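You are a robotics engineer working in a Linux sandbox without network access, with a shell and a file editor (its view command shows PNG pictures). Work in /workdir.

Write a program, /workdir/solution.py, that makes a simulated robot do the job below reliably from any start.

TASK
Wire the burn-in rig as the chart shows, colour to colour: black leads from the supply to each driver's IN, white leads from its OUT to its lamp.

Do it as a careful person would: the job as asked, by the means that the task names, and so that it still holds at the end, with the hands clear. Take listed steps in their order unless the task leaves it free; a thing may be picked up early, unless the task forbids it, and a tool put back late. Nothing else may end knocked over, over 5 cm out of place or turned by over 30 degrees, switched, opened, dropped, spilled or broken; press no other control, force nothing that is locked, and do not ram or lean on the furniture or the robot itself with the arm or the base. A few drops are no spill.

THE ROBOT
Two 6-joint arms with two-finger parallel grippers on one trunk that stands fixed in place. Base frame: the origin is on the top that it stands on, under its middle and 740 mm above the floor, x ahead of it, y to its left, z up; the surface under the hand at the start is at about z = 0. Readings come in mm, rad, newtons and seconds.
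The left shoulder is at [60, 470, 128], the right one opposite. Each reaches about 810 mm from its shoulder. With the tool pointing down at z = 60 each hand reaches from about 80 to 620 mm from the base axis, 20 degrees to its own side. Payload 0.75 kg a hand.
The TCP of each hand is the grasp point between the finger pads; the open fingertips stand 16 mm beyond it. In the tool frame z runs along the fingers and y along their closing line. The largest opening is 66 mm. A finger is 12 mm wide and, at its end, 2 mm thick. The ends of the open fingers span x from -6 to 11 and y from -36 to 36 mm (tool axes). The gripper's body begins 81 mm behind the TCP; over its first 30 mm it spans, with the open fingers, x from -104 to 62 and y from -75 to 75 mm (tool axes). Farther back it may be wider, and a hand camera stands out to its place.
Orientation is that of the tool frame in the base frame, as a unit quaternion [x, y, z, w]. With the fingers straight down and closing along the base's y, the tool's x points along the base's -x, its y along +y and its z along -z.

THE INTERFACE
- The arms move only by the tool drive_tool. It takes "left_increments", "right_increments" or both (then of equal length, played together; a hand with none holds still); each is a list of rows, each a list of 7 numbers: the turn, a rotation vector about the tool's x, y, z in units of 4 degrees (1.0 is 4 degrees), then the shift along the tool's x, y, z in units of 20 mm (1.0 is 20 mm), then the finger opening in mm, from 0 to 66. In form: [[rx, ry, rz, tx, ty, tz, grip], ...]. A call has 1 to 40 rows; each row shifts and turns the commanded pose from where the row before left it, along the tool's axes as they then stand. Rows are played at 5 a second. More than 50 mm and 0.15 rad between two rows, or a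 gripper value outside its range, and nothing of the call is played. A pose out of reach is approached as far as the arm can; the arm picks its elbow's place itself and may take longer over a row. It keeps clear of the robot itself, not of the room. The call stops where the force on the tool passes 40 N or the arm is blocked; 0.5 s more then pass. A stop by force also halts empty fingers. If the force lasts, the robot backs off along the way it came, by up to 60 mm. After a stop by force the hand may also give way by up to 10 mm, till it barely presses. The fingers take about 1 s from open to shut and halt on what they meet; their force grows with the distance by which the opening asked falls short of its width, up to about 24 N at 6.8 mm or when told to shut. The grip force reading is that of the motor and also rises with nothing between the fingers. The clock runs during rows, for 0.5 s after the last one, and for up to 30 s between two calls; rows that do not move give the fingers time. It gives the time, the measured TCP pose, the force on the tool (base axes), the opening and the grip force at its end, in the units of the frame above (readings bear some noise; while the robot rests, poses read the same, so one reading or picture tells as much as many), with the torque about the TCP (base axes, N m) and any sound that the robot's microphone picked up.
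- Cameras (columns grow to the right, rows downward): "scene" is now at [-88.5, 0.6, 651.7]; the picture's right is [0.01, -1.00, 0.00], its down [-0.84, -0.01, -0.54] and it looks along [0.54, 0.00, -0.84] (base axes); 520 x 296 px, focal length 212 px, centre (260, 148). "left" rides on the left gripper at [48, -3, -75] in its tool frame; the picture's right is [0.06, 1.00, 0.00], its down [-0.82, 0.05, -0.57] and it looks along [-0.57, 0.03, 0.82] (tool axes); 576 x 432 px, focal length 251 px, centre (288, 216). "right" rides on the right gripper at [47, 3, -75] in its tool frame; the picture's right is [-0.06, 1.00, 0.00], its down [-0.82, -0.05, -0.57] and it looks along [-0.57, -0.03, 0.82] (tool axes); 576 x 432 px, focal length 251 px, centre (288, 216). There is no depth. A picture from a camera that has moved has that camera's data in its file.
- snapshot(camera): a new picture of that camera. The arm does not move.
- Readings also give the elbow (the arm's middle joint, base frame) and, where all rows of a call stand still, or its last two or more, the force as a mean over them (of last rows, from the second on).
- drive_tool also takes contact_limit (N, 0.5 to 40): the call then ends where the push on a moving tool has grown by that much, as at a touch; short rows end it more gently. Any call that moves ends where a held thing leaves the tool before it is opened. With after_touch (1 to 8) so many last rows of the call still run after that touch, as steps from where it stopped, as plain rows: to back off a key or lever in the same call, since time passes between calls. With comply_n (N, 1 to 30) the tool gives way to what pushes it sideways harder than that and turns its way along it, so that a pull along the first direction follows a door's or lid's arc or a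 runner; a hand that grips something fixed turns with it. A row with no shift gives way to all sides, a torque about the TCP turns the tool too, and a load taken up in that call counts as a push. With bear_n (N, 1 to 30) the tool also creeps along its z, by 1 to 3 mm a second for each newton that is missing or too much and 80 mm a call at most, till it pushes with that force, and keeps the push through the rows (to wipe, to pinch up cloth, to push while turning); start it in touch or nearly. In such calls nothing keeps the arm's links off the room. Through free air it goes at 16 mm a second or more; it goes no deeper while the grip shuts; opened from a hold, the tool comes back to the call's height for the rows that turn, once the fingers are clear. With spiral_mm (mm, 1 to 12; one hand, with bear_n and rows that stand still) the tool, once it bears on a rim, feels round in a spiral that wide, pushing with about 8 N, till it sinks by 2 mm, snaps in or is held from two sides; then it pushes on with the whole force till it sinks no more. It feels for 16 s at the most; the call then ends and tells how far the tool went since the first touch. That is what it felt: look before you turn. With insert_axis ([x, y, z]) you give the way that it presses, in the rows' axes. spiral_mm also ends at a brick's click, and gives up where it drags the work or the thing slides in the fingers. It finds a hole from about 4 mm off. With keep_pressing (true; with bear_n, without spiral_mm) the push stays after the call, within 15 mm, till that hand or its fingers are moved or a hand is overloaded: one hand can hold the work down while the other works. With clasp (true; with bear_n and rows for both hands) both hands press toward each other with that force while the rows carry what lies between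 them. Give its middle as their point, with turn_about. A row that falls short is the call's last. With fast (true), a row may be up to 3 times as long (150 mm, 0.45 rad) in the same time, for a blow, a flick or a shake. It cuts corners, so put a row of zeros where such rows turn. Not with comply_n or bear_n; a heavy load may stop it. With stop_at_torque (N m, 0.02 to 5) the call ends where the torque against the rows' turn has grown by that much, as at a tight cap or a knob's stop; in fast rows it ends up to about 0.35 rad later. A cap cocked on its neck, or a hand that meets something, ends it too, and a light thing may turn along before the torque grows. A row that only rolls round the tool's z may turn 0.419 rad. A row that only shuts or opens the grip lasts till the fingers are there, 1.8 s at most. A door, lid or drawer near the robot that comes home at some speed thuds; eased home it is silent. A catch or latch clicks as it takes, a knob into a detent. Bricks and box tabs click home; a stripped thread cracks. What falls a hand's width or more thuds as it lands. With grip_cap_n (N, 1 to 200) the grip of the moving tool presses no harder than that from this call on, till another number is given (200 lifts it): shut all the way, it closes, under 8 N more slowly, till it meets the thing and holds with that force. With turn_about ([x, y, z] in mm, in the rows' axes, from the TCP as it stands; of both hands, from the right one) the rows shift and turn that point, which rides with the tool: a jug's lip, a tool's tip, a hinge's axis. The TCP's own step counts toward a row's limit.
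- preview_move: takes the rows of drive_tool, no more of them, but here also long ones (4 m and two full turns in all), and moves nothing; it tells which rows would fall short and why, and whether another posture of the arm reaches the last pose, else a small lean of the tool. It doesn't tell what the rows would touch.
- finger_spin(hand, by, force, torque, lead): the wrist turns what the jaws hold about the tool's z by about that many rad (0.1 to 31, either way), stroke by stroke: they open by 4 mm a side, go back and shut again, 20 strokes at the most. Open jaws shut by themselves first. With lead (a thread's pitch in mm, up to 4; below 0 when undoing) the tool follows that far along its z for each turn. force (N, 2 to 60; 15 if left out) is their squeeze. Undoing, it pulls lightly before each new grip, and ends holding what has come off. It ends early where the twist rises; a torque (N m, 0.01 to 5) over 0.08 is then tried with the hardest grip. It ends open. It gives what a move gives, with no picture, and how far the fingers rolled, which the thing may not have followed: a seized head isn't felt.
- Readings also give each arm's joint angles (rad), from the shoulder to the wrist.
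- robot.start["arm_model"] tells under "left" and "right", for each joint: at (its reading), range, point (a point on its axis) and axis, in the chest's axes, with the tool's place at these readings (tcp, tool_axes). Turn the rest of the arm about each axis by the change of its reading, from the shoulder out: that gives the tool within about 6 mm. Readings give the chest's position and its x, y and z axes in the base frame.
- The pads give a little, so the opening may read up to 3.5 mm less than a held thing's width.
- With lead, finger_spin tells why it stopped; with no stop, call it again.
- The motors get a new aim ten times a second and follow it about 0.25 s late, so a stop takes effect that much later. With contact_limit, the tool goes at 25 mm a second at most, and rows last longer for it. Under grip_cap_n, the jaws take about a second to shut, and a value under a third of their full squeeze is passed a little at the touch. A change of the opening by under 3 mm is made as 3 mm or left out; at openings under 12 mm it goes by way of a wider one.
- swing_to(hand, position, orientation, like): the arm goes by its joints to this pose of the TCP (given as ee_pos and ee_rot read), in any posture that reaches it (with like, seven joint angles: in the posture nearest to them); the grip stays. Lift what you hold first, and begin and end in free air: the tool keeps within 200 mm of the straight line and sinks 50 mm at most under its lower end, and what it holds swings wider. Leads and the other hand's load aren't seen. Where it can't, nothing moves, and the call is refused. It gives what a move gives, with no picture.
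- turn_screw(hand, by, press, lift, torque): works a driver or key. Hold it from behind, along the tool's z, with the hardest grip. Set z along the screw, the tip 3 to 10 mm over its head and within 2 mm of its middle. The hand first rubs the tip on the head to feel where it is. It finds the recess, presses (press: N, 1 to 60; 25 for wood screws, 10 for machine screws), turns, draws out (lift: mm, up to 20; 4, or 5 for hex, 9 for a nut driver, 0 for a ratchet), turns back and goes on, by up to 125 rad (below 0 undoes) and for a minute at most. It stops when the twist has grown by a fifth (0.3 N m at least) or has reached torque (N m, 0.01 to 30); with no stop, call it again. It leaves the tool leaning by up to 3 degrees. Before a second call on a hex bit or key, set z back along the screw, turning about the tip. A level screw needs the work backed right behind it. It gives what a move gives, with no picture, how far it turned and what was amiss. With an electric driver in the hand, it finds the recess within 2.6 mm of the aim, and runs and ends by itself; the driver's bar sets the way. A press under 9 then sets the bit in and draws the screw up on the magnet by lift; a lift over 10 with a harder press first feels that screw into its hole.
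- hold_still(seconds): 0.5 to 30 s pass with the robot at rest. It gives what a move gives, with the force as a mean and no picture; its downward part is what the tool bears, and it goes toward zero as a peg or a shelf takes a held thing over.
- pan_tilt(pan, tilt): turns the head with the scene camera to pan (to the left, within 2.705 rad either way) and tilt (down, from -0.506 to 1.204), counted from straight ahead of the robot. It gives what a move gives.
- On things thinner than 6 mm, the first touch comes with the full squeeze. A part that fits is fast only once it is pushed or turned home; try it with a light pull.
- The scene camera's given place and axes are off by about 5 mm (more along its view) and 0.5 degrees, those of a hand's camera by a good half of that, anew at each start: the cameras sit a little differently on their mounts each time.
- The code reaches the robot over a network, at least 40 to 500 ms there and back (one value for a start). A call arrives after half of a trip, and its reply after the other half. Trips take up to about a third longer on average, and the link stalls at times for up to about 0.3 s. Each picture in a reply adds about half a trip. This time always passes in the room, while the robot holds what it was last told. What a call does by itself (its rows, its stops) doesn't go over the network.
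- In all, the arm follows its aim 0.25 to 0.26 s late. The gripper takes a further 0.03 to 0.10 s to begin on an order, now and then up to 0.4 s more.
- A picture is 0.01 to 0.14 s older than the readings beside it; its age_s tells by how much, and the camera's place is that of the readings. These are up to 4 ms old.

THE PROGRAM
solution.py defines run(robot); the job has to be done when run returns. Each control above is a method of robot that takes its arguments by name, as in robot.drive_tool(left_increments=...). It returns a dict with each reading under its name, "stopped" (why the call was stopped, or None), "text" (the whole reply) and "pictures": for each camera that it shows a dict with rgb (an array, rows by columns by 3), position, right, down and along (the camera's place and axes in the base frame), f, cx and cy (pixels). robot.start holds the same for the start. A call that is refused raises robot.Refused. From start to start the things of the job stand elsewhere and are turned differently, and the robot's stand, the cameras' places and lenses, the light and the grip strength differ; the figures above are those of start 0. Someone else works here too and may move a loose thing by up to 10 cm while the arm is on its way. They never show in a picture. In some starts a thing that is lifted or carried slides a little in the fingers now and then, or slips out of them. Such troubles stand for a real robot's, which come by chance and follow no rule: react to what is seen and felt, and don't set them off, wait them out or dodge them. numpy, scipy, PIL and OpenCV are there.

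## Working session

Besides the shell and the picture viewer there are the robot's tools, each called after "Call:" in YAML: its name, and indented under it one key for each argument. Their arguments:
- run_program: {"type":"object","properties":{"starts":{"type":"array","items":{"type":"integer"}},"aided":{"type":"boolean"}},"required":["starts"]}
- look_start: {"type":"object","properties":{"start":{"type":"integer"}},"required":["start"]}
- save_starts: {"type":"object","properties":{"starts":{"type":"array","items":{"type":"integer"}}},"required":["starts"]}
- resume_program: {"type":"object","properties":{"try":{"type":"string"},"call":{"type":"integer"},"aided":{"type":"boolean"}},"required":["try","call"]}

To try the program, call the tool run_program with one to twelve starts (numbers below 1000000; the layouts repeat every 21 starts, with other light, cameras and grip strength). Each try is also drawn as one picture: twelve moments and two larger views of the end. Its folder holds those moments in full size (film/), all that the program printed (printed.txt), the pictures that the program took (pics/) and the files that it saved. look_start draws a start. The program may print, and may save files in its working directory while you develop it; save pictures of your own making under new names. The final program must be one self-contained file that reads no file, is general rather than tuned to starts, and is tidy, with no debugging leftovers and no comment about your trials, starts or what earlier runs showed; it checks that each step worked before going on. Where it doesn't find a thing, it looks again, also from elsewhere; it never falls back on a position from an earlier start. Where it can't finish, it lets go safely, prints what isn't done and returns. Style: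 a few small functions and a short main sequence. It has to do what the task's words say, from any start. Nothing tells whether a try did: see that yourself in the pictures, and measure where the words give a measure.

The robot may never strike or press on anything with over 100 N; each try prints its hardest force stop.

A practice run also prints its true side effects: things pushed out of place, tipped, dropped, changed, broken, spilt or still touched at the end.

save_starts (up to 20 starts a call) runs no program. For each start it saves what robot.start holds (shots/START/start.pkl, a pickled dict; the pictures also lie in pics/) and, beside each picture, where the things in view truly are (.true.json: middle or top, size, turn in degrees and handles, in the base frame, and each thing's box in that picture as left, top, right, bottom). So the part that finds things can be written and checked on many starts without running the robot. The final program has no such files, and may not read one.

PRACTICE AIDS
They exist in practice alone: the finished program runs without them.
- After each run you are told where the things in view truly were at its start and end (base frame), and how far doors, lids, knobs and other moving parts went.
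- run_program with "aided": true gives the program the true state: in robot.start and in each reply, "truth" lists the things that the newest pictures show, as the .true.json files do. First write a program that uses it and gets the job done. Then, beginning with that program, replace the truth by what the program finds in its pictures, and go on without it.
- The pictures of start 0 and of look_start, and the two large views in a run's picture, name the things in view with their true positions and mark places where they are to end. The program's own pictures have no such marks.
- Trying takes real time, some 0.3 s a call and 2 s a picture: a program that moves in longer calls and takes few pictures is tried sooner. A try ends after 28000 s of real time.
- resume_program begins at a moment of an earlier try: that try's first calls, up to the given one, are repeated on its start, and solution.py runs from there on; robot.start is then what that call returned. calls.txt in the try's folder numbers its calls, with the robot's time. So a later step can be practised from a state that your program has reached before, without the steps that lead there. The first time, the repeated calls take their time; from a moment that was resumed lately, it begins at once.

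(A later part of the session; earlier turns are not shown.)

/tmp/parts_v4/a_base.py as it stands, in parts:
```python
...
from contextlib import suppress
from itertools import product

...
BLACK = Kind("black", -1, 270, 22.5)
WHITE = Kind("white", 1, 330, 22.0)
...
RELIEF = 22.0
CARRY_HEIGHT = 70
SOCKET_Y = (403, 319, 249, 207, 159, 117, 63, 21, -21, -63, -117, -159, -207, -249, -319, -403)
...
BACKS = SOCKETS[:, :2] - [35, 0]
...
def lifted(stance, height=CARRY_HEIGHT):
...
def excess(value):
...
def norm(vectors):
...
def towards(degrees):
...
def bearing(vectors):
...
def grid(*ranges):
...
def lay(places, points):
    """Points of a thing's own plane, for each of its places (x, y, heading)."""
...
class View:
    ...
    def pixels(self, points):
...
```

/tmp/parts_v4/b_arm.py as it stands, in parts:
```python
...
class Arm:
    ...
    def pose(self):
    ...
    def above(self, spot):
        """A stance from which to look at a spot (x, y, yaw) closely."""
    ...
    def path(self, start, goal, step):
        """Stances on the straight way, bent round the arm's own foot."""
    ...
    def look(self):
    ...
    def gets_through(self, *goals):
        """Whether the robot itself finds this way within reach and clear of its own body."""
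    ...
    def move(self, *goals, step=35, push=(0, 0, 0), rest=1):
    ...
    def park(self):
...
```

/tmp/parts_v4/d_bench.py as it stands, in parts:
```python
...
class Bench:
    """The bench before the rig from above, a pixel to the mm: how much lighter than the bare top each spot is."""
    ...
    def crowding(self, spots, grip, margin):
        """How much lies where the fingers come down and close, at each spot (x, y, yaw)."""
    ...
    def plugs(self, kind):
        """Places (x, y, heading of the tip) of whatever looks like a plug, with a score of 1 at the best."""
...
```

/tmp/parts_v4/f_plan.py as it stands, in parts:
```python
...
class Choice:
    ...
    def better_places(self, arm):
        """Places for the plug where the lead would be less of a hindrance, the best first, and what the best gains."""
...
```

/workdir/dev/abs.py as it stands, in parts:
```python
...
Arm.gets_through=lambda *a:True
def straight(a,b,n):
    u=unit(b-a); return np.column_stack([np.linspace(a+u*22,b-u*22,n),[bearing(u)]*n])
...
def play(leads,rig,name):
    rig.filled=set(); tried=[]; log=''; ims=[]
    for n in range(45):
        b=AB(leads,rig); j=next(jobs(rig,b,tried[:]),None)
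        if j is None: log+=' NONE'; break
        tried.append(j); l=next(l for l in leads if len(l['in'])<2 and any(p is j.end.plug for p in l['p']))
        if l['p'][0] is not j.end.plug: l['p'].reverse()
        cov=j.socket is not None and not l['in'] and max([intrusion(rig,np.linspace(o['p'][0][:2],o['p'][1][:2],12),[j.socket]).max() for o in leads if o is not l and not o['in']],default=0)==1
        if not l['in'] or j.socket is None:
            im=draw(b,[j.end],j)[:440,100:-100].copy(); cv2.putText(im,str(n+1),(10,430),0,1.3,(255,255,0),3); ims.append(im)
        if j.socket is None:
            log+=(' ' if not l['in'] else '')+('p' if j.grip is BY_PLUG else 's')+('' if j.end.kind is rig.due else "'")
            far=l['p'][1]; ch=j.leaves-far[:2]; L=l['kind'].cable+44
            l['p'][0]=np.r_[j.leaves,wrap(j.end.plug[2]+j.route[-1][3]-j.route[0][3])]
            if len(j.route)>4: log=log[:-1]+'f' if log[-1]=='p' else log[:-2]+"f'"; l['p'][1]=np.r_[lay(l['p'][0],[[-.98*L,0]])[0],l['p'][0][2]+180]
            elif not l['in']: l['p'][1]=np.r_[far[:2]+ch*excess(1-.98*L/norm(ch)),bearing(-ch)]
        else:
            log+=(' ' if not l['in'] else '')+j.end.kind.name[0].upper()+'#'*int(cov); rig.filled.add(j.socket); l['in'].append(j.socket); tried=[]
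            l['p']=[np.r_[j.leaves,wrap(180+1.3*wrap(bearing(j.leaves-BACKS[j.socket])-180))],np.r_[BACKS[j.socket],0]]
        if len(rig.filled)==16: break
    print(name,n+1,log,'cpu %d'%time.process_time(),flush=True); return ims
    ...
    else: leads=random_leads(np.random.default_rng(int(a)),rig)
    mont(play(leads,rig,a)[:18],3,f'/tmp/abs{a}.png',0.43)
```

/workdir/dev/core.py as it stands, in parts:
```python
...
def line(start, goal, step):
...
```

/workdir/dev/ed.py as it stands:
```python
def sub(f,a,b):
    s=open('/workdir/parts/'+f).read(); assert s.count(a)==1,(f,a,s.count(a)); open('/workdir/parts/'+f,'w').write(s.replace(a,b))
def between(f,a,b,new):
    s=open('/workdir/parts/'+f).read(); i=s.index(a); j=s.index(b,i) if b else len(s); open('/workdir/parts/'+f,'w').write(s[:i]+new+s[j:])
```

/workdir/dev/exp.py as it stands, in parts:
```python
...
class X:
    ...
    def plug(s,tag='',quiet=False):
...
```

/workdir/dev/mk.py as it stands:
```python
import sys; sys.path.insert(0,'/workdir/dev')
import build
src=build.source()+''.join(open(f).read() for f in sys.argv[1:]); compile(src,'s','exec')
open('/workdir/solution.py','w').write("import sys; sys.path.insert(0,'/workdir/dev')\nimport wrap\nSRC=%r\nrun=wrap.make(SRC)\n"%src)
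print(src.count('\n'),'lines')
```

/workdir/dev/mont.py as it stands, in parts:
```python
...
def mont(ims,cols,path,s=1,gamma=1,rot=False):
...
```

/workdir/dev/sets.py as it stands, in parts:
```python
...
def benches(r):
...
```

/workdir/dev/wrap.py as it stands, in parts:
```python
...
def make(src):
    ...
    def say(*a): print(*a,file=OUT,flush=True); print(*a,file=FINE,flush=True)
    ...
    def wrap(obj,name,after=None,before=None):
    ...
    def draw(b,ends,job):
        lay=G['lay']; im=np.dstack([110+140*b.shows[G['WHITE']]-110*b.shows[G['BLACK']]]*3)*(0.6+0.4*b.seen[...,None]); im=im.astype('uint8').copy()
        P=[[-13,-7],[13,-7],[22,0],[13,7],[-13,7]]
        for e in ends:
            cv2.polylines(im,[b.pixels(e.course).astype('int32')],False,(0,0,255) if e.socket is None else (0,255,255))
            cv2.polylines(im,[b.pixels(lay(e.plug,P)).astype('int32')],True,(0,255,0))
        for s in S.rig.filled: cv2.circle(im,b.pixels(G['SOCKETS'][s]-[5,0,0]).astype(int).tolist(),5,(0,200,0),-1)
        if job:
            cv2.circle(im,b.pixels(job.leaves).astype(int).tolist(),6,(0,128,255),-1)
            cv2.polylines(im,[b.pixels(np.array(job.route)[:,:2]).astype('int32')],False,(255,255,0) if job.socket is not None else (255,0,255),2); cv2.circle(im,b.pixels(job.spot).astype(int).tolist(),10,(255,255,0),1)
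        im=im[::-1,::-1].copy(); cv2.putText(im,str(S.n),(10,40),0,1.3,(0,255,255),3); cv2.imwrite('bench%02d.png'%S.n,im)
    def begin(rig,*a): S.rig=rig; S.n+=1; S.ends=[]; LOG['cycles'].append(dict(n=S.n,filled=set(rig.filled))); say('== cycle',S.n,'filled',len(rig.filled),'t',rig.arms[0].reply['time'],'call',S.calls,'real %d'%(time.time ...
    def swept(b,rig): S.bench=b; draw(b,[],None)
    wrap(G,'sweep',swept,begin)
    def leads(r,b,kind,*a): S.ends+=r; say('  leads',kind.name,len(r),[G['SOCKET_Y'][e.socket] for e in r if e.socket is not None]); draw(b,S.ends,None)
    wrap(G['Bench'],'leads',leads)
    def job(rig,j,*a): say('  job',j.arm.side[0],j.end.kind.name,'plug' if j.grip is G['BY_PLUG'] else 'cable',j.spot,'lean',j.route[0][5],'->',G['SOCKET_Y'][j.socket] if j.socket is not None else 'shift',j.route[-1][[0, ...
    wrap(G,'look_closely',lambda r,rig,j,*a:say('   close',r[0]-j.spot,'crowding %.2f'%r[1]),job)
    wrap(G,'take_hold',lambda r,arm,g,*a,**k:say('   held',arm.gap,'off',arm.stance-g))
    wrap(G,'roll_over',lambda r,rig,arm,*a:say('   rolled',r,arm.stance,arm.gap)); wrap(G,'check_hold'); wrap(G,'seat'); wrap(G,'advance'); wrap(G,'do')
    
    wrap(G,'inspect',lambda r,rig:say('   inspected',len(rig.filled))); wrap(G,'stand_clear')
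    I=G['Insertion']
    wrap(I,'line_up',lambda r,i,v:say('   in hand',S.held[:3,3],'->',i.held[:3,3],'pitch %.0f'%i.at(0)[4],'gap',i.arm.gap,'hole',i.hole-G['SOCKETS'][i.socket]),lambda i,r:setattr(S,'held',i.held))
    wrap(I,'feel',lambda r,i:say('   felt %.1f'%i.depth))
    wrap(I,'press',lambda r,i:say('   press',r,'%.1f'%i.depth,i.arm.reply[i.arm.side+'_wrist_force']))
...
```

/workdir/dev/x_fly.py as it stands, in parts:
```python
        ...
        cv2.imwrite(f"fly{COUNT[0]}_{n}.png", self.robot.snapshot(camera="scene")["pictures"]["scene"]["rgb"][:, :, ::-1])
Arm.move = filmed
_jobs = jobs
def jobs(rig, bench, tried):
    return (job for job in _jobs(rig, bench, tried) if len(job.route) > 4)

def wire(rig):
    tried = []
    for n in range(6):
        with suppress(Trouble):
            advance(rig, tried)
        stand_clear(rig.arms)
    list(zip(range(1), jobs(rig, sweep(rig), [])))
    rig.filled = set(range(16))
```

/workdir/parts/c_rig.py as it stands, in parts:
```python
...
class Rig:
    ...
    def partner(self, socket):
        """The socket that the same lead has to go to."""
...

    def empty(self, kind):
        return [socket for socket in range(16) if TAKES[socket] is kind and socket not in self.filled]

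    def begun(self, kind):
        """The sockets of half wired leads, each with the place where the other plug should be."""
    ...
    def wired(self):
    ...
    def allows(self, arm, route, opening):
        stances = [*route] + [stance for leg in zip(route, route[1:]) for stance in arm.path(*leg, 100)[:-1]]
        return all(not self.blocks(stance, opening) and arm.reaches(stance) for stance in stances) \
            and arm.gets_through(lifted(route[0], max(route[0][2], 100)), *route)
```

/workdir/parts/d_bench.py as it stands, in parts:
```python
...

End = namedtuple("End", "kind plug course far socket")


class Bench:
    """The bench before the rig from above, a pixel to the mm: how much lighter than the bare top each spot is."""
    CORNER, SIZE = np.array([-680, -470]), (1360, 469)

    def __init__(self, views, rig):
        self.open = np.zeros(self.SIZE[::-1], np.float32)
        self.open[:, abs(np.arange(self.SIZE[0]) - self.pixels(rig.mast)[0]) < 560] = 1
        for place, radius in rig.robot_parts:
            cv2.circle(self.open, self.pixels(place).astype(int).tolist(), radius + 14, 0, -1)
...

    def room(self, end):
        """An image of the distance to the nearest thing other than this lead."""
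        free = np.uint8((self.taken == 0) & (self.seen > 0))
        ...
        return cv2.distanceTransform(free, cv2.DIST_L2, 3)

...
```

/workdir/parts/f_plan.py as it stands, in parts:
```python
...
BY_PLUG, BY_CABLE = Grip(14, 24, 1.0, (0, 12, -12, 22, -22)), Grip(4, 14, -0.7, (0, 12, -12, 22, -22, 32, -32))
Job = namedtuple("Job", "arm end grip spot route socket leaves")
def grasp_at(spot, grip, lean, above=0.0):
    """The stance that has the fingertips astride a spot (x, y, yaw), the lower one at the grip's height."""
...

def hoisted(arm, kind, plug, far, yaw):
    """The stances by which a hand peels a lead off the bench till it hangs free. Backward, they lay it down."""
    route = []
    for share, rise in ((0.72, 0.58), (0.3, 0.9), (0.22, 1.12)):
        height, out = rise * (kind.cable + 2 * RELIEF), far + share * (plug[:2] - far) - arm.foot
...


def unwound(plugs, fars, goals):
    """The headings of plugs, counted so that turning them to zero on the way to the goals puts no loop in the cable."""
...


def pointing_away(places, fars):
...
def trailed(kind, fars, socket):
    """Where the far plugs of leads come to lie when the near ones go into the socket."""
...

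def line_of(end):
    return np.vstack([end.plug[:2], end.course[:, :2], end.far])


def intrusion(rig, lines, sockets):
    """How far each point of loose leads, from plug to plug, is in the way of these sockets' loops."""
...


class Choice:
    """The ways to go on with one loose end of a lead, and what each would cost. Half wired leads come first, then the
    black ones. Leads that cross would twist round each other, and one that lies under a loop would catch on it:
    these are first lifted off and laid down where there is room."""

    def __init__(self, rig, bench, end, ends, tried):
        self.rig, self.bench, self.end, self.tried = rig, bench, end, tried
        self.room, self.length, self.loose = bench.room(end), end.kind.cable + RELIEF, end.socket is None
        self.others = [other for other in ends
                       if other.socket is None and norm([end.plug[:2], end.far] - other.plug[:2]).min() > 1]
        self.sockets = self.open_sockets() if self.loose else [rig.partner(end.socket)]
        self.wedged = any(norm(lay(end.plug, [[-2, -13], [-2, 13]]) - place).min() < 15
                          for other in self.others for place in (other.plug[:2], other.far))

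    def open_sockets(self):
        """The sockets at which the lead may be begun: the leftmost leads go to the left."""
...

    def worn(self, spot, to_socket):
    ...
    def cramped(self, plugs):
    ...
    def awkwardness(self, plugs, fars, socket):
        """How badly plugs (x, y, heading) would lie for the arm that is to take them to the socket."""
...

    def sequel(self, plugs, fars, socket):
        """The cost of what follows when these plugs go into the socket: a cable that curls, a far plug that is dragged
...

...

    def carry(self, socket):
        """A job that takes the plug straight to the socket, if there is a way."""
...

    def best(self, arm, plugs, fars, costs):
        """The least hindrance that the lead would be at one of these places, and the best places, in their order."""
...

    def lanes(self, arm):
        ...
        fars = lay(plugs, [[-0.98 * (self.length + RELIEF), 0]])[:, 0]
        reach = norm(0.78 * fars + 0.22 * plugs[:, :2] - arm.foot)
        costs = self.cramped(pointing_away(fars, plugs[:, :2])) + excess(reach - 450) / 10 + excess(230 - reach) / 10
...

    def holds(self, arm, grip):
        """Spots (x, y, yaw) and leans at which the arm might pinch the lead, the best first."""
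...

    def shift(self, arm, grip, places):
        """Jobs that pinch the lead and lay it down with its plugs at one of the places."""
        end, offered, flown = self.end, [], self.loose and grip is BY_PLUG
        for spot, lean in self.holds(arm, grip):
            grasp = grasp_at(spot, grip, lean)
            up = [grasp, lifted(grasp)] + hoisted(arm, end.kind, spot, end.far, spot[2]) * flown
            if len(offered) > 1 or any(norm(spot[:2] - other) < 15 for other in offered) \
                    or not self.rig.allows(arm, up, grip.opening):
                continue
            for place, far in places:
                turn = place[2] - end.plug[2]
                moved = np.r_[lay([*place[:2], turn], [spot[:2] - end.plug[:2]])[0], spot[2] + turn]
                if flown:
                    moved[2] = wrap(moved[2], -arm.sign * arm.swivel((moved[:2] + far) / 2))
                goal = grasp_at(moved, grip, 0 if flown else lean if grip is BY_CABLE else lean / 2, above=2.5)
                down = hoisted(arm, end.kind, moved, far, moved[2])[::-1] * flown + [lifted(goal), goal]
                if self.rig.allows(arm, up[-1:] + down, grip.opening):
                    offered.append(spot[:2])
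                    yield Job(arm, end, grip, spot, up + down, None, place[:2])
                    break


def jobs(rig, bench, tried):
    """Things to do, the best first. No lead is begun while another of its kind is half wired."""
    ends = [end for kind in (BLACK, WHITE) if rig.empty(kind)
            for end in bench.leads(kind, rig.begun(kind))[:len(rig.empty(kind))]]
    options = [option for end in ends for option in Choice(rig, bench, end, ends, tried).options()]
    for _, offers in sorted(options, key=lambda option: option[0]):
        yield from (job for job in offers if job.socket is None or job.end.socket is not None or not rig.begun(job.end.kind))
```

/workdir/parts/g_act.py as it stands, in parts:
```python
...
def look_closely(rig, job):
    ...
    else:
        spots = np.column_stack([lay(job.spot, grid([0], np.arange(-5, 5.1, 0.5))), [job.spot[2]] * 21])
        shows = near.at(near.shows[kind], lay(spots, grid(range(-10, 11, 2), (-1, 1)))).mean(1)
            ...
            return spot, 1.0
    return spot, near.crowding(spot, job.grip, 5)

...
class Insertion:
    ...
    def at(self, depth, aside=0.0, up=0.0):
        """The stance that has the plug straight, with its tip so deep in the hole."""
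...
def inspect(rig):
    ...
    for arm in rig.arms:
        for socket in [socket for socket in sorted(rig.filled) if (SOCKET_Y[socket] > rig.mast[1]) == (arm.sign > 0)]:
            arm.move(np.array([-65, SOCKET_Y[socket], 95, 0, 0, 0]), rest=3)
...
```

View /workdir/dev/m0.png

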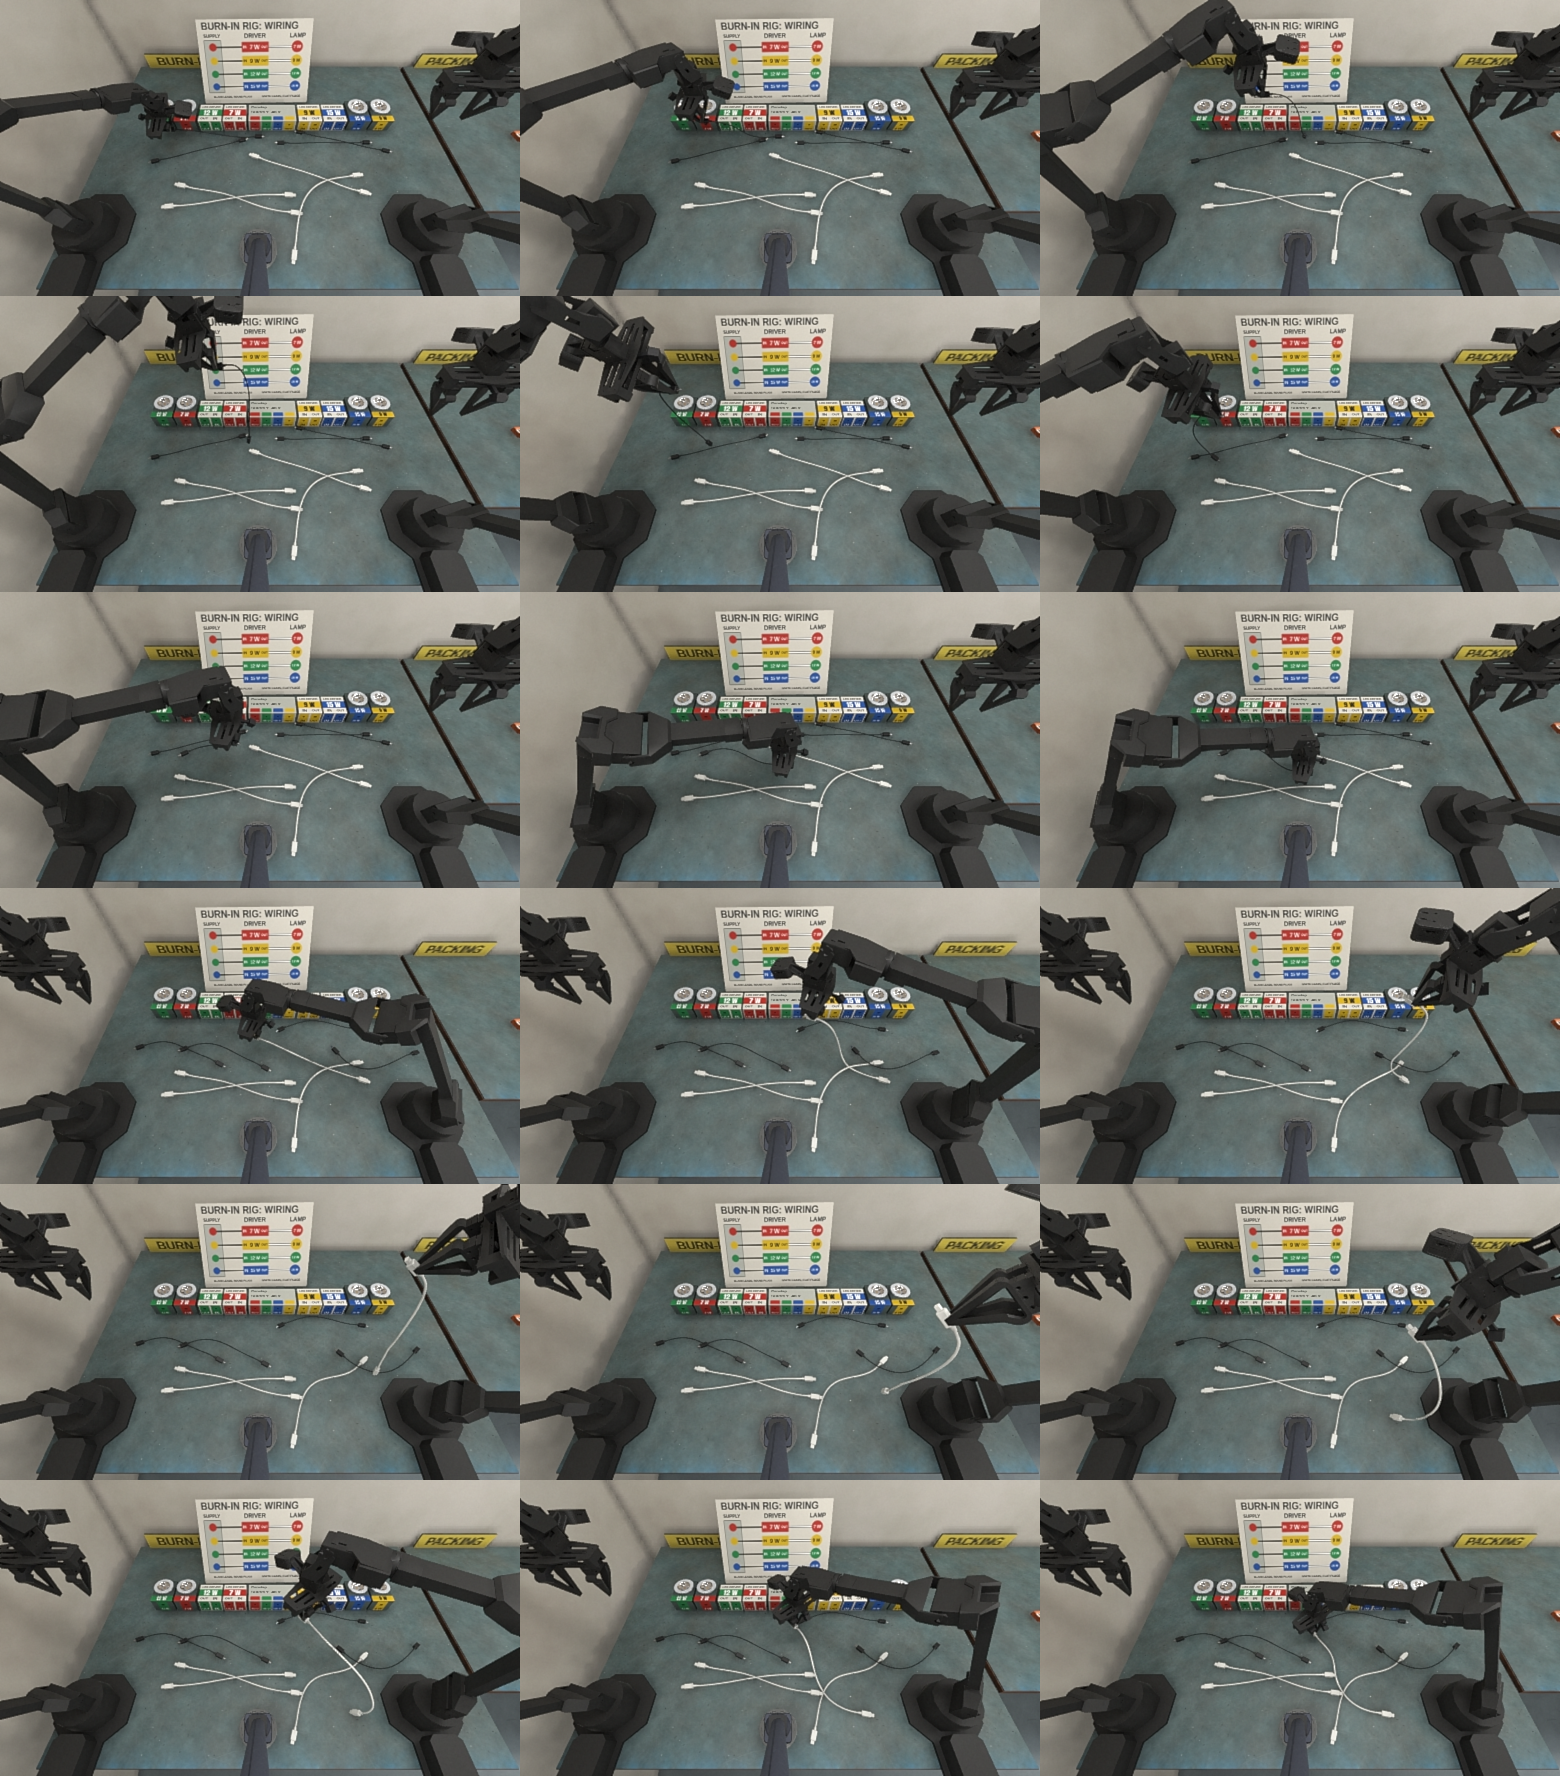

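```bash
cd /workdir && python3 - <<'EOF'
import sys; sys.path.insert(0,'dev')
from ed import *
sub('f_plan.py','((0.72, 0.58), (0.3, 0.9), (0.22, 1.12))','((0.8, 0.5), (0.5, 0.78), (0.12, 0.97), (0.05, 1.1))')
sub('f_plan.py','reach = norm(0.78 * fars + 0.22 * plugs[:, :2] - arm.foot)','reach = norm(0.9 * fars + 0.1 * plugs[:, :2] - arm.foot)')
s=open('dev/x_fly.py').read()
s=s.replace('''    rig.filled = set(range(16))\n''','''    Rig.name = lambda *a: ""\n''').replace("Arm.move = filmed\n","")
s=s.replace("if len(job.route) > 4)","if len(job.route) > 4 and all(norm([job.end.plug[:2], job.end.far] - old.leaves).min() > 30 for old in tried))").replace("range(6)","range(7)")
open('dev/x_fly.py','w').write(s)
EOF
python3 dev/mk.py dev/x_fly.py
```

```text
1149 lines
```

Call:
run_program:
  starts: [16,14]
  aided: true

```text
start 16: the program ran to its end; ended at 734 s after 445 calls; force stops 0; side effects: none; picture: runs/028_start16/film.png
truly, at the start (base frame, mm): black lead middle [336.0, 196.0, 4.0]; round plug middle [284.0, 343.0, 6.0], turned 11.0 degrees; round plug middle [400.0, 54.0, 6.0], turned -157.0 degrees; black lead middle [371.0, -181.0, 3.0]; round plug middle [386.0, -25.0, 6.0], turned -5.0 degrees; round plug middle [366.0, -336.0, 8.0], turned -172.0 degrees; black lead middle [360.0, 169.0, 3.0]; round plug middle [367.0, 319.0, 6.0], turned 15.0 degrees; round plug middle [341.0, 18.0, 6.0], turned -172.0 degrees; black lead middle [338.0, -294.0, 3.0]; round plug middle [365.0, -141.0, 6.0], turned -13.0 degrees; round plug middle [336.0, -450.0, 7.0], turned -174.0 degrees; white lead middle [146.0, 198.0, 3.0]; flat plug middle [188.0, 375.0, 6.0], turned -2.0 degrees; flat plug middle [106.0, 21.0, 6.0],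 turned -175.0 degrees; white lead middle [258.0, -217.0, 3.0]
truly, at the end (base frame, mm): black lead middle [284.0, 246.0, 4.0]; round plug middle [299.0, 401.0, 7.0], turned -9.0 degrees; round plug middle [277.0, 90.0, 6.0], turned 180.0 degrees; black lead middle [217.0, -112.0, 3.0]; round plug middle [208.0, 42.0, 6.0], turned 3.0 degrees; round plug middle [182.0, -259.0, 6.0], turned 151.0 degrees; black lead middle [262.0, 363.0, 4.0]; round plug middle [208.0, 218.0, 8.0], turned 159.0 degrees; round plug middle [316.0, 510.0, 6.0], turned -18.0 degrees; black lead middle [137.0, -115.0, 3.0]; round plug middle [132.0, 41.0, 6.0], turned 0.0 degrees; round plug middle [122.0, -269.0, 6.0], turned 168.0 degrees; white lead middle [146.0, 198.0, 3.0]; flat plug middle [188.0, 375.0, 6.0], turned -2.0 degrees; flat plug middle [106.0, 21.0, 6.0], turned -175.0 degrees; white lead middle [257.0, -327.0, 4.0]
Not done: no plug is in , , , , , , , , , , , , , , ,

start 14: the program ran to its end; ended at 779 s after 435 calls; force stops 0; side effects: none; picture: runs/028_start14/film.png
truly, at the start (base frame, mm): black lead middle [386.0, 151.0, 3.0]; round plug middle [383.0, 307.0, 6.0], turned 1.0 degrees; round plug middle [387.0, -5.0, 6.0], turned -179.0 degrees; black lead middle [361.0, -237.0, 3.0]; round plug middle [359.0, -81.0, 6.0], turned 0.0 degrees; round plug middle [361.0, -394.0, 7.0], turned -178.0 degrees; black lead middle [329.0, 210.0, 3.0]; round plug middle [283.0, 359.0, 6.0], turned 16.0 degrees; round plug middle [372.0, 59.0, 6.0], turned -164.0 degrees; black lead middle [368.0, -304.0, 3.0]; round plug middle [409.0, -153.0, 6.0], turned -15.0 degrees; round plug middle [325.0, -454.0, 6.0], turned 165.0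 degrees; white lead middle [149.0, 69.0, 3.0]; flat plug middle [192.0, 249.0, 6.0], turned -12.0 degrees; flat plug middle [104.0, -111.0, 6.0], turned 172.0 degrees; white lead middle [237.0, -162.0, 3.0]
truly, at the end (base frame, mm): black lead middle [236.0, 101.0, 3.0]; round plug middle [261.0, 255.0, 6.0], turned -9.0 degrees; round plug middle [206.0, -53.0, 6.0], turned 170.0 degrees; black lead middle [298.0, -261.0, 9.0]; round plug middle [206.0, -138.0, 9.0], turned 125.0 degrees; round plug middle [379.0, -391.0, 9.0], turned 136.0 degrees; black lead middle [272.0, 298.0, 10.0]; round plug middle [278.0, 157.0, 10.0], turned -178.0 degrees; round plug middle [358.0, 374.0, 6.0], turned -91.0 degrees; black lead middle [249.0, -193.0, 4.0]; round plug middle [243.0, -82.0, 7.0], turned 64.0 degrees; round plug middle [214.0, -324.0, 7.0], turned -160.0 degrees; white lead middle [151.0, 69.0, 3.0]; flat plug middle [192.0, 250.0, 6.0], turned -12.0 degrees; flat plug middle [105.0, -111.0, 6.0], turned 168.0 degrees; white lead middle [175.0, -342.0, 5.0]
Not done: no plug is in , , , , , , , , , , , , , , ,
```

```bash
cd /workdir && cat > dev/two.sh <<'EOF'
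python3 dev/benches.py $1 a $3 && cp dev/m0.png dev/m1.png && python3 dev/benches.py $2 a $3 && python3 - <<'EOG'
import cv2,numpy as np
a,b=cv2.imread('/workdir/dev/m1.png'),cv2.imread('/workdir/dev/m0.png'); cv2.imwrite('/workdir/dev/m0.png',np.hstack([cv2.resize(x,None,fx=.6,fy=.6,interpolation=cv2.INTER_AREA) for x in(a,b)]))
EOG
EOF
sh dev/two.sh 028_start16 028_start14 1-8; grep -h 'job\|TROU\|heard' runs/028_start1[46]/detail.txt | cut -c1-120
```

```text
  job l black plug [-31.   44.2 -84. ] lean 22.0 -> shift [-209.7    2.  -100.     0. ]
  job r black plug [ -92.9 -403.7   77.9] lean 0.0 -> shift [-150. -482.   90.    0.]
  job l black plug [-137.6  409.3  -73. ] lean 0.0 -> shift [-135.3  208.    80.     0. ]
  job r white plug [-250.5 -284.4   70.8] lean 0.0 -> shift [-179.  -451.7  120.     0. ]
  job r black plug [ -51.7 -327.1   85.1] lean 0.0 -> shift [-361.7 -119.   -30.     0. ]
  job r white plug [-185.  -261.5   70. ] lean 0.0 -> shift [-406.7 -119.   -30.     0. ]
  heard thud, thud do
  job r black plug [-90.8 -88.9 114.1] lean 0.0 -> shift [-211.3  -88.5  -50.     0. ]
  job r black plug [-32.5  26.   80. ] lean -22.0 -> shift [-210.   88.   90.    0.]
  job l black plug [-136.3  394.6  -78. ] lean 0.0 -> shift [-119.7  452.  -100.     0. ]
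  job r black plug [-53.7 -90.3  72. ] lean 0.0 -> shift [-285.   88.   90.    0.]
  job l black plug [-51.9 369.5 -79.6] lean 0.0 -> shift [-210.7  268.1   70.     0. ]
  job r white plug [ -31.2 -153.6   76.3] lean -22.0 -> shift [-373.3 -211.   150.     0. ]
  job r white plug [-203.8 -348.2 -102.2] lean -12.0 -> shift [-105.7 -448.1  -70.     0. ]
  heard thud, thud do
  job r white plug [-143.   -16.5   11.1] lean 0.0 -> shift [-148.7 -451.5  130.     0. ]
  TROUBLE in check_hold : the right hand holds 16.7 mm and not 14
```

View /workdir/dev/m0.png

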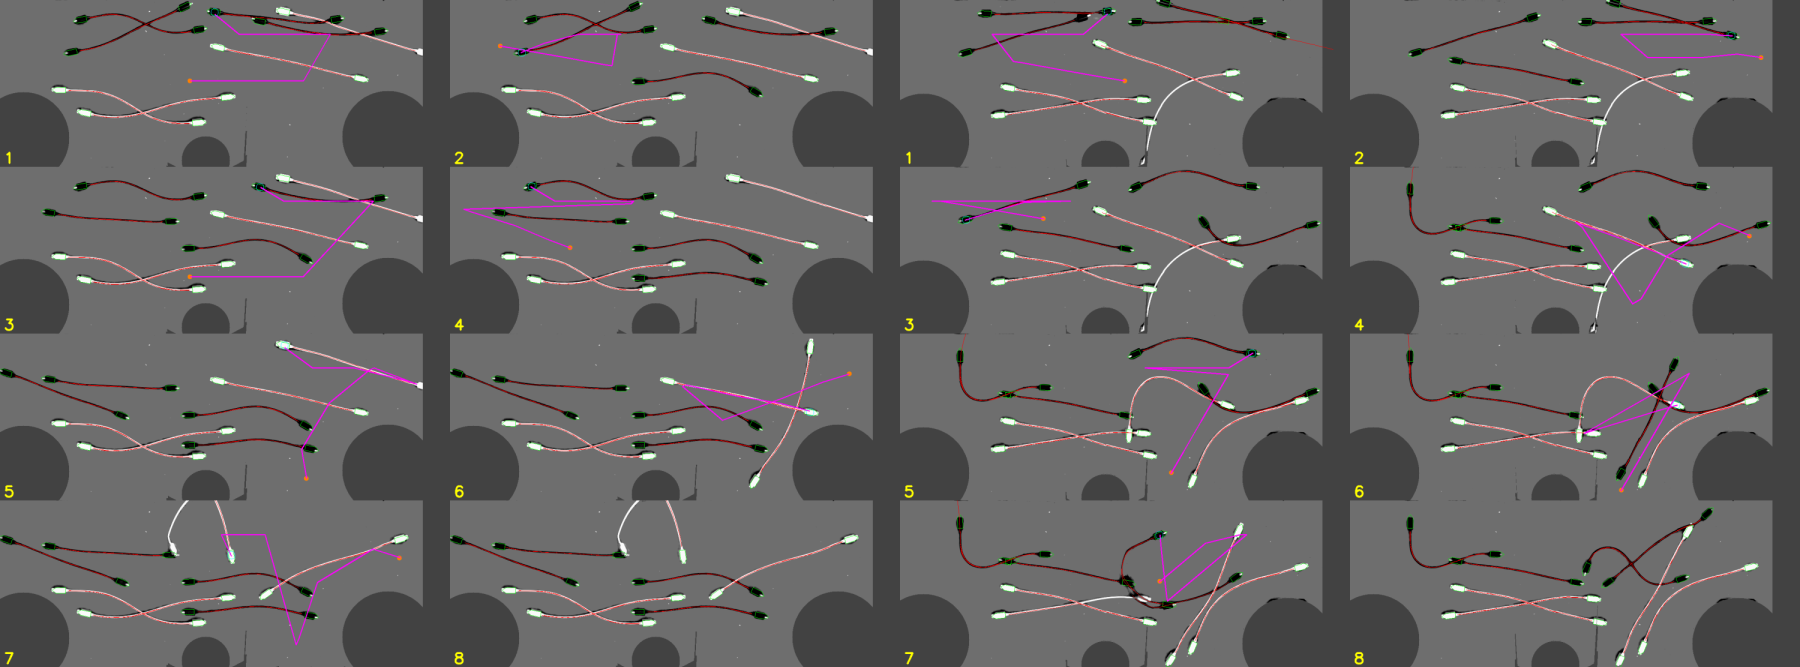

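```bash
cd /workdir && cp -r parts /tmp/parts_fly && cat > /tmp/e3.py <<'EOF'
import sys; sys.path.insert(0,'dev')
from ed import *
between('f_plan.py','def hoisted(','def unwound(','')
between('f_plan.py','def line_of(','def intrusion(','')
sub('d_bench.py','''End = namedtuple("End", "kind plug course far socket")

''','''End = namedtuple("End", "kind plug course far socket")


def line_of(end):
    return np.vstack([end.plug[:2], end.course[:, :2], end.far])


def same_lead(end, other):
    return norm([end.plug[:2], end.far] - other.plug[:2]).min() < 1

''')
sub('d_bench.py','''    def room(self, end):''','''    def centred(self, kind, spot):
        """A spot (x, y, heading) moved sideways onto the middle of a cable, and how well that shows there."""
        spots = np.column_stack([lay(spot, grid([0], np.arange(-5, 5.1, 0.25))), [spot[2]] * 41])
        shows = self.at(self.shows[kind], lay(spots, grid(range(-8, 9, 2), (-1, 1)))).mean(1)
        return np.average(spots, 0, excess(shows - 0.7 * shows.max()) + 1e-6), shows.max()

    def room(self, end):''')
between('f_plan.py','class Choice:','    def open_sockets','''class Choice:
    """The ways to go on with one loose end of a lead, and what each would cost. Half wired leads come first, then the
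    black ones. A lead that lies under another would twist round it, and one under a loop would catch on it:
    so the upper lead goes first, and leads are moved off from where a loop is to be."""

    def __init__(self, rig, bench, end, ends, tried):
        self.rig, self.bench, self.end, self.tried = rig, bench, end, tried
        self.room, self.length, self.loose = bench.room(end), end.kind.cable + RELIEF, end.socket is None
        self.others = [other for other in ends if other.socket is None and not same_lead(end, other)]
        self.sockets = self.open_sockets() if self.loose else [rig.partner(end.socket)]
        earlier = [np.int32(bench.pixels(line_of(other))) for other in self.others if end.kind is not other.kind is rig.due]
        self.forbidden = cv2.polylines(np.zeros_like(self.room), earlier, False, 1, 24)

''')
between('f_plan.py','    def sequel(','    def carry(','''    def scraped(self, fars, after):
        """The cost of dragging the far plug, which hooks whatever lies in its way."""
        nearest = self.bench.at(self.room, np.linspace(fars, after, 16)[2:]).min(0)
        return 4 * excess(1 - nearest / 12) * np.minimum(norm(after - fars) / 30, 1) + norm(after - fars) / 200

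    def sequel(self, plugs, fars, socket):
        """The cost of what follows when these plugs go into the socket: a cable that curls, a far plug that lies ill."""
        if not self.loose:
            return 0
        back, after = BACKS[socket], trailed(self.end.kind, fars, socket)
        heading = 180 + 1.3 * wrap(bearing(after - back) - 180)
        nearest = norm(np.linspace(plugs[..., :2], back + 0 * fars, 7) - fars).min(0)
        awkward = self.awkwardness(np.concatenate([after, heading[..., None]], -1), back, self.rig.partner(socket))
        return awkward * (1.8 if self.end.kind is WHITE else 1) + 15 * excess(0.72 - norm(fars - back) / self.length) \\
            + excess(90 - nearest) / 30 + self.scraped(fars, after) + norm(plugs[..., :2] - back) / 500

    def hindrance(self, plugs, fars, lines):
        """How hard the lead would be to wire from there, and how much it would be in the way of loops and leads."""
        rig, orders = self.rig, [(plugs, fars), (pointing_away(fars, plugs[..., :2]), plugs[..., :2])]
        wiring = np.min([self.awkwardness(*order, socket) + self.sequel(*order, socket)
                         for order in orders[:1 + self.loose] for socket in self.sockets], 0)
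        if not self.loose:
            return wiring
        near, clear = intrusion(rig, lines, rig.wired + rig.empty(rig.due)), self.bench.at(self.room, lines)
        crossings = excess(18 - clear).sum(-1) / 40 + excess(12 - clear.min(-1)) / 5
        return wiring * (1 if self.end.kind is rig.due else 0.4) + 5 * near.max(-1) + 8 * near.mean(-1) \\
            + crossings + 4 * self.bench.at(self.forbidden, lines).max(-1)

    def crowded(self):
        """The cost of pinching the plug itself; beside another plug the fingers have no room."""
        beside = lay(self.end.plug, [[-2, -13], [-2, 13]])
        wedged = any(norm(beside - place).min() < 15 for other in self.others for place in (other.plug[:2], other.far))
        return 4 * self.bench.crowding(self.end.plug, BY_PLUG, 6) + 20 * wedged

    def options(self, piles):
        """Pairs of a cost and of the jobs that go with it. Piles are pairs of an upper and a lower lead."""
        rig, end = self.rig, self.end
        covers, buried = (any(same_lead(end, pile[level]) for pile in piles) for level in (0, 1))
        turn = -40 if not self.loose else 0 if end.kind is rig.due else 40
        for socket in self.sockets:
            covered = max([intrusion(rig, line_of(other), [socket]).max() for other in self.others], default=0)
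            cost = self.sequel(end.plug, end.far, socket) + self.loose * (covered + 16 * (covered == 1)) + 20 * buried
            yield turn + cost + 1.5 * self.crowded() + self.worn(end.plug, True), self.carry(socket)
        turn = min(turn, 0 if intrusion(rig, line_of(end), rig.empty(rig.due)).max() == 1 else 3 if covers else 40)
        turn += 3 + 14 * buried + self.worn(end.plug, False) + 0.7 * sum(job.socket is None for job in self.tried)
        for arm in rig.arms:
            if self.sockets and norm(end.course[:12, :2] - arm.foot).min() < 580:
                gain, places = self.better_places(arm)
                for grip, extra in ((BY_PLUG, self.crowded()), (BY_CABLE, 3 if end.kind is WHITE else 1.5)):
                    yield turn + extra + 14 / (1 + excess(gain)), self.shift(arm, grip, places)

''')
between('f_plan.py','    def best(','    def holds(','''    def better_places(self, arm):
        """Places for the plug where the lead would be less of a hindrance, the best first, and what the best gains."""
        end, loose = self.end, self.loose
        moves = grid(range(-340, 341, 20), range(-340, 341, 20), (-30, 0, 30))
        moves = moves[(norm(moves[:, :2]) > 35) & (norm(moves[:, :2]) < 345)]
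        chord, before = end.plug[:2] + moves[:, :2] - end.far, wrap(bearing(end.plug[:2] - end.far), end.plug[2])
        plugs = np.column_stack([end.far + chord, wrap(bearing(chord), before) + moves[:, 2]])
        span, reach = norm(chord) / (self.length + RELIEF * loose), norm(plugs[:, :2] - arm.foot)
        fars = end.far + chord * (excess(1 - 0.98 / span) * loose)[:, None]
        slack = 15 * excess(0.96 - span) if loose else 5 * excess(0.88 - span) + 200 * excess(span - 0.93)
        costs = self.hindrance(plugs, fars, np.linspace(plugs[:, :2], fars, 32, axis=1)) + self.cramped(plugs) + slack \\
            + self.scraped(end.far, fars) + norm(moves[:, :2]) / 250 + abs(moves[:, 2]) / 100 \\
            + abs(plugs[:, 2] - end.plug[2]) / 120 + excess(reach - 555) + excess(190 - reach)
        return self.hindrance(end.plug, end.far, line_of(end)) + 0.5 - costs.min(), plugs[np.argsort(costs)[:60]]

''')
between('f_plan.py','    def shift(',None,'''    def shift(self, arm, grip, places):
        """Jobs that pinch the lead and lay it down with its plug at one of the places, lifting its slack on the way."""
        end, offered = self.end, []
        for spot, lean in self.holds(arm, grip):
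            grasp = grasp_at(spot, grip, lean)
            if len(offered) > 1 or any(norm(spot[:2] - other) < 15 for other in offered) \\
                    or not self.rig.allows(arm, [grasp, lifted(grasp)], grip.opening):
                continue
            for place in places:
                turn = place[2] - end.plug[2]
                moved = np.r_[lay([*place[:2], turn], [spot[:2] - end.plug[:2]])[0], spot[2] + turn]
                goal = grasp_at(moved, grip, lean if grip is BY_CABLE else lean / 2, above=2.5)
                slack = norm(spot[:2] - end.far) ** 2 - norm((spot + moved)[:2] / 2 - end.far) ** 2
                crest = lifted((grasp + goal) / 2, np.clip(0.85 * np.sqrt(excess(slack)), CARRY_HEIGHT, 180))
                route = [grasp, lifted(grasp), crest, lifted(goal), goal]
                if self.rig.allows(arm, route[1:], grip.opening):
                    offered.append(spot[:2])
                    yield Job(arm, end, grip, spot, route, None, place[:2])
                    break


def jobs(rig, bench, tried):
    """Things to do, the best first. No lead is begun while another of its kind is half wired."""
    ends = [end for kind in (BLACK, WHITE) if rig.empty(kind)
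            for end in bench.leads(kind, rig.begun(kind))[:len(rig.empty(kind))]]
    piles = list(find_piles(rig, bench, ends))
    options = [option for end in ends for option in Choice(rig, bench, end, ends, tried).options(piles)]
    for _, offers in sorted(options, key=lambda option: option[0]):
        yield from (job for job in offers if job.socket is None or job.end.socket is not None or not rig.begun(job.end.kind))
''')
open('parts/d_bench.py','a').write('''

def views_across(rig, spot):
    """Up to two views of a spot (x, y, heading) on the bench, from places side by side."""
    arm, views = rig.arm_at(spot[1]), []
    outward = bearing(spot[:2] - arm.foot)
    yaw = outward + wrap(2 * (spot[2] - outward)) / 2
    for x, y in lay([*spot[:2], yaw], grid([45], (55, -55, 0))):
        stance = arm.above(np.r_[min(x, 10), y, yaw])
        if len(views) < 2 and rig.allows(arm, [stance], 66):
            arm.move(stance, rest=3)
            views.append(arm.look())
    arm.park()
    return views


def height_near(place, end, other, views, benches):
    """The height of a cable on either side of the place where it meets another, from its parallax."""
    spots = end.course[norm(end.course[:, None, :2] - line_of(other)).min(1) > 9]
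    base, heights = (views[0].pose[:2, 3] - views[1].pose[:2, 3]) / views[0].pose[2, 3], []
    for spot in spots[norm(spots[:, :2] - place).argsort()[:4]]:
        (first, sure), (second, also_sure) = (bench.centred(end.kind, spot) for bench in benches)
        across = towards(spot[2] + 90)
        if min(sure, also_sure) > 0.4 and abs(base @ across) > 0.15:
            heights.append((second - first)[:2] @ across / (base @ across))
    return np.median(heights or [np.nan])


def find_piles(rig, bench, ends):
    """Pairs of loose leads that cross, the upper one first. Of two that differ in colour, the lower shows a gap."""
    leads = [end for count, end in enumerate(ends)
             if end.socket is None and not any(same_lead(end, other) for other in ends[:count])]
    for pair in combinations(leads, 2):
        lines = [np.linspace(line[:-1], line[1:], 5, axis=1).reshape(-1, 2) for line in map(line_of, pair)]
        apart = norm(lines[0][:, None] - lines[1])
        place = lines[0][apart.min(1).argmin()]
        if apart.min() > 4:
            continue
        if pair[0].kind is not pair[1].kind:
            levels = [3 * bench.at(bench.shows[end.kind], line[norm(line - place) < 12]).min() for end, line in zip(pair, lines)]
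        else:
            views = views_across(rig, np.r_[place, pair[0].course[norm(pair[0].course[:, :2] - place).argmin(), 2]])
            benches = [Bench([view], rig) for view in views]
            levels = [height_near(place, *two, views, benches) if len(views) == 2 else 0 for two in (pair, pair[::-1])]
        if abs(levels[0] - levels[1]) > 0.6:
            yield pair if levels[0] > levels[1] else pair[::-1]
''')
sub('a_base.py','from itertools import product','from itertools import combinations, product')
sub('c_rig.py','''    def empty(self, kind):''','''    def arm_at(self, y):
        return self.arms[int(y < self.mast[1])]

    def empty(self, kind):''')
sub('c_rig.py','arm.gets_through(lifted(route[0], max(route[0][2], 100)), *route)','arm.gets_through(lifted(route[0], 100), *route)')
sub('g_act.py','if (SOCKET_Y[socket] > rig.mast[1]) == (arm.sign > 0)]','if rig.arm_at(SOCKET_Y[socket]) is arm]')
between('g_act.py','''        spots = np.column_stack([lay(job.spot''','''    return spot, near.crowding''','''        spot, shows = near.centred(kind, job.spot)
        if shows < 0.4:
            return spot, 1.0
''')
s=open('dev/wrap.py').read()
s=s.replace("    wrap(G,'look_closely'","""    wrap(G,'height_near',lambda r,p,e,*a:say('   height',p,e.plug,'%.1f'%r))
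    fp=G['find_piles']
    def piles(*a):
        S.piles=list(fp(*a))
        for u,l in S.piles: say('  pile',u.kind.name,u.plug[:2],'on',l.kind.name,l.plug[:2])
        draw(S.bench,S.ends,None); return S.piles
    G['find_piles']=piles
    wrap(G,'look_closely'""",1)
s=s.replace("        for s in S.rig.filled:","        for u,l in S.piles: cv2.polylines(im,[b.pixels(l.course).astype('int32')],False,(255,80,0),2)\n        for s in S.rig.filled:").replace("S.n+=1; S.ends=[];","S.n+=1; S.ends=[]; S.piles=[];")
open('dev/wrap.py','w').write(s)
s=open('dev/abs.py').read()
s=s.replace("            if len(j.route)>4:","            leads.remove(l) if 0 else 0\n            if 0:")
s=s.replace("def straight(","""def ab_piles(rig,b,ends):
    rank=lambda e:next(i for i,l in enumerate(b.L) if any(p is e.plug for p in l['p']))
    for a,c in combinations([e for e in ends if e.socket is None],2):
        if not same_lead(a,c) and norm(line_of(a)[:,None]-line_of(c)).min()<6: yield (a,c) if rank(a)>rank(c) else (c,a)
jobs.__globals__['find_piles']=ab_piles
def straight(""",1)
s=s.replace("        cov=j.socket","        bur=any(same_lead(j.end,lo) for _,lo in ab_piles(rig,b,b.leads(BLACK,{})+b.leads(WHITE,{}))); log+='!'*bur; leads[:]=[o for o in leads if o is not l]+[l]\n        cov=j.socket")
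s=s.replace("    mont(play(","    np.random.default_rng(int(a)).shuffle(leads)\n    mont(play(")
open('dev/abs.py','w').write(s)
EOF
python3 /tmp/e3.py && (python3 dev/abs.py 0 1 2 3 4 5 6 7 8 9 > /tmp/a1.txt 2>&1 & python3 dev/abs.py 10 11 12 13 14 15 16 17 19 > /tmp/a2.txt 2>&1; wait); cat /tmp/a1.txt /tmp/a2.txt
```

```text
0 21  p p p BB BB p' BB BB WW WW p WW WW cpu 24
1 24  p p' p s BB BB p B#B p p' BB WW WW WW p WW cpu 50
2 21  p p BsB BB p BB BB WW WW WW p WW cpu 73
3 23  p BB p p p BB p' BB BB WW WW p WW p WW cpu 104
4 23  p BB BB p p' p BB BB WW p p WW WW WpW cpu 137
5 20  p p p BB BB BB BB WW WW WW p WW cpu 167
6 22  BsB BB p p p p' BB BB WW WW WW p WW cpu 197
7 20  p BB BB BsB BB WW p WW p WW WW cpu 225
8 20  p' BB BB p' p BpB BB WW WW WW WW cpu 252
9 24  p BspB BB p p' p BB BB WW WW p WW p WW cpu 287
10 18  BB p' BB BB p' BB WW WW WW WW cpu 16
11 23  p p BB BB p p s' BB BB WW WW p WW p WW cpu 38
12 22  p p p BB BB p' BB BB WW p WW p WW WW cpu 59
13 20  p BB BB p p' BB BB WW WW WW p WW cpu 81
14 38  p p p! B# pB p B# p' pB p p' B pB B p' p' WW WW p' p' p' p' W#W p' p' p' p' p' p' W#W NONE cpu 131
15 21  p p BB BB p p BB BsB WW WW WW WW cpu 165
16 26  p p' p p BB p p BB BB p' p p B#B WW WW WW p WW cpu 204
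17 23  p p p BB p BB p p p' BB BB WW WW WW WW cpu 244
19 25  p p p' p p' BpB BB s' BpB BB WW WW WW p WW cpu 280
```

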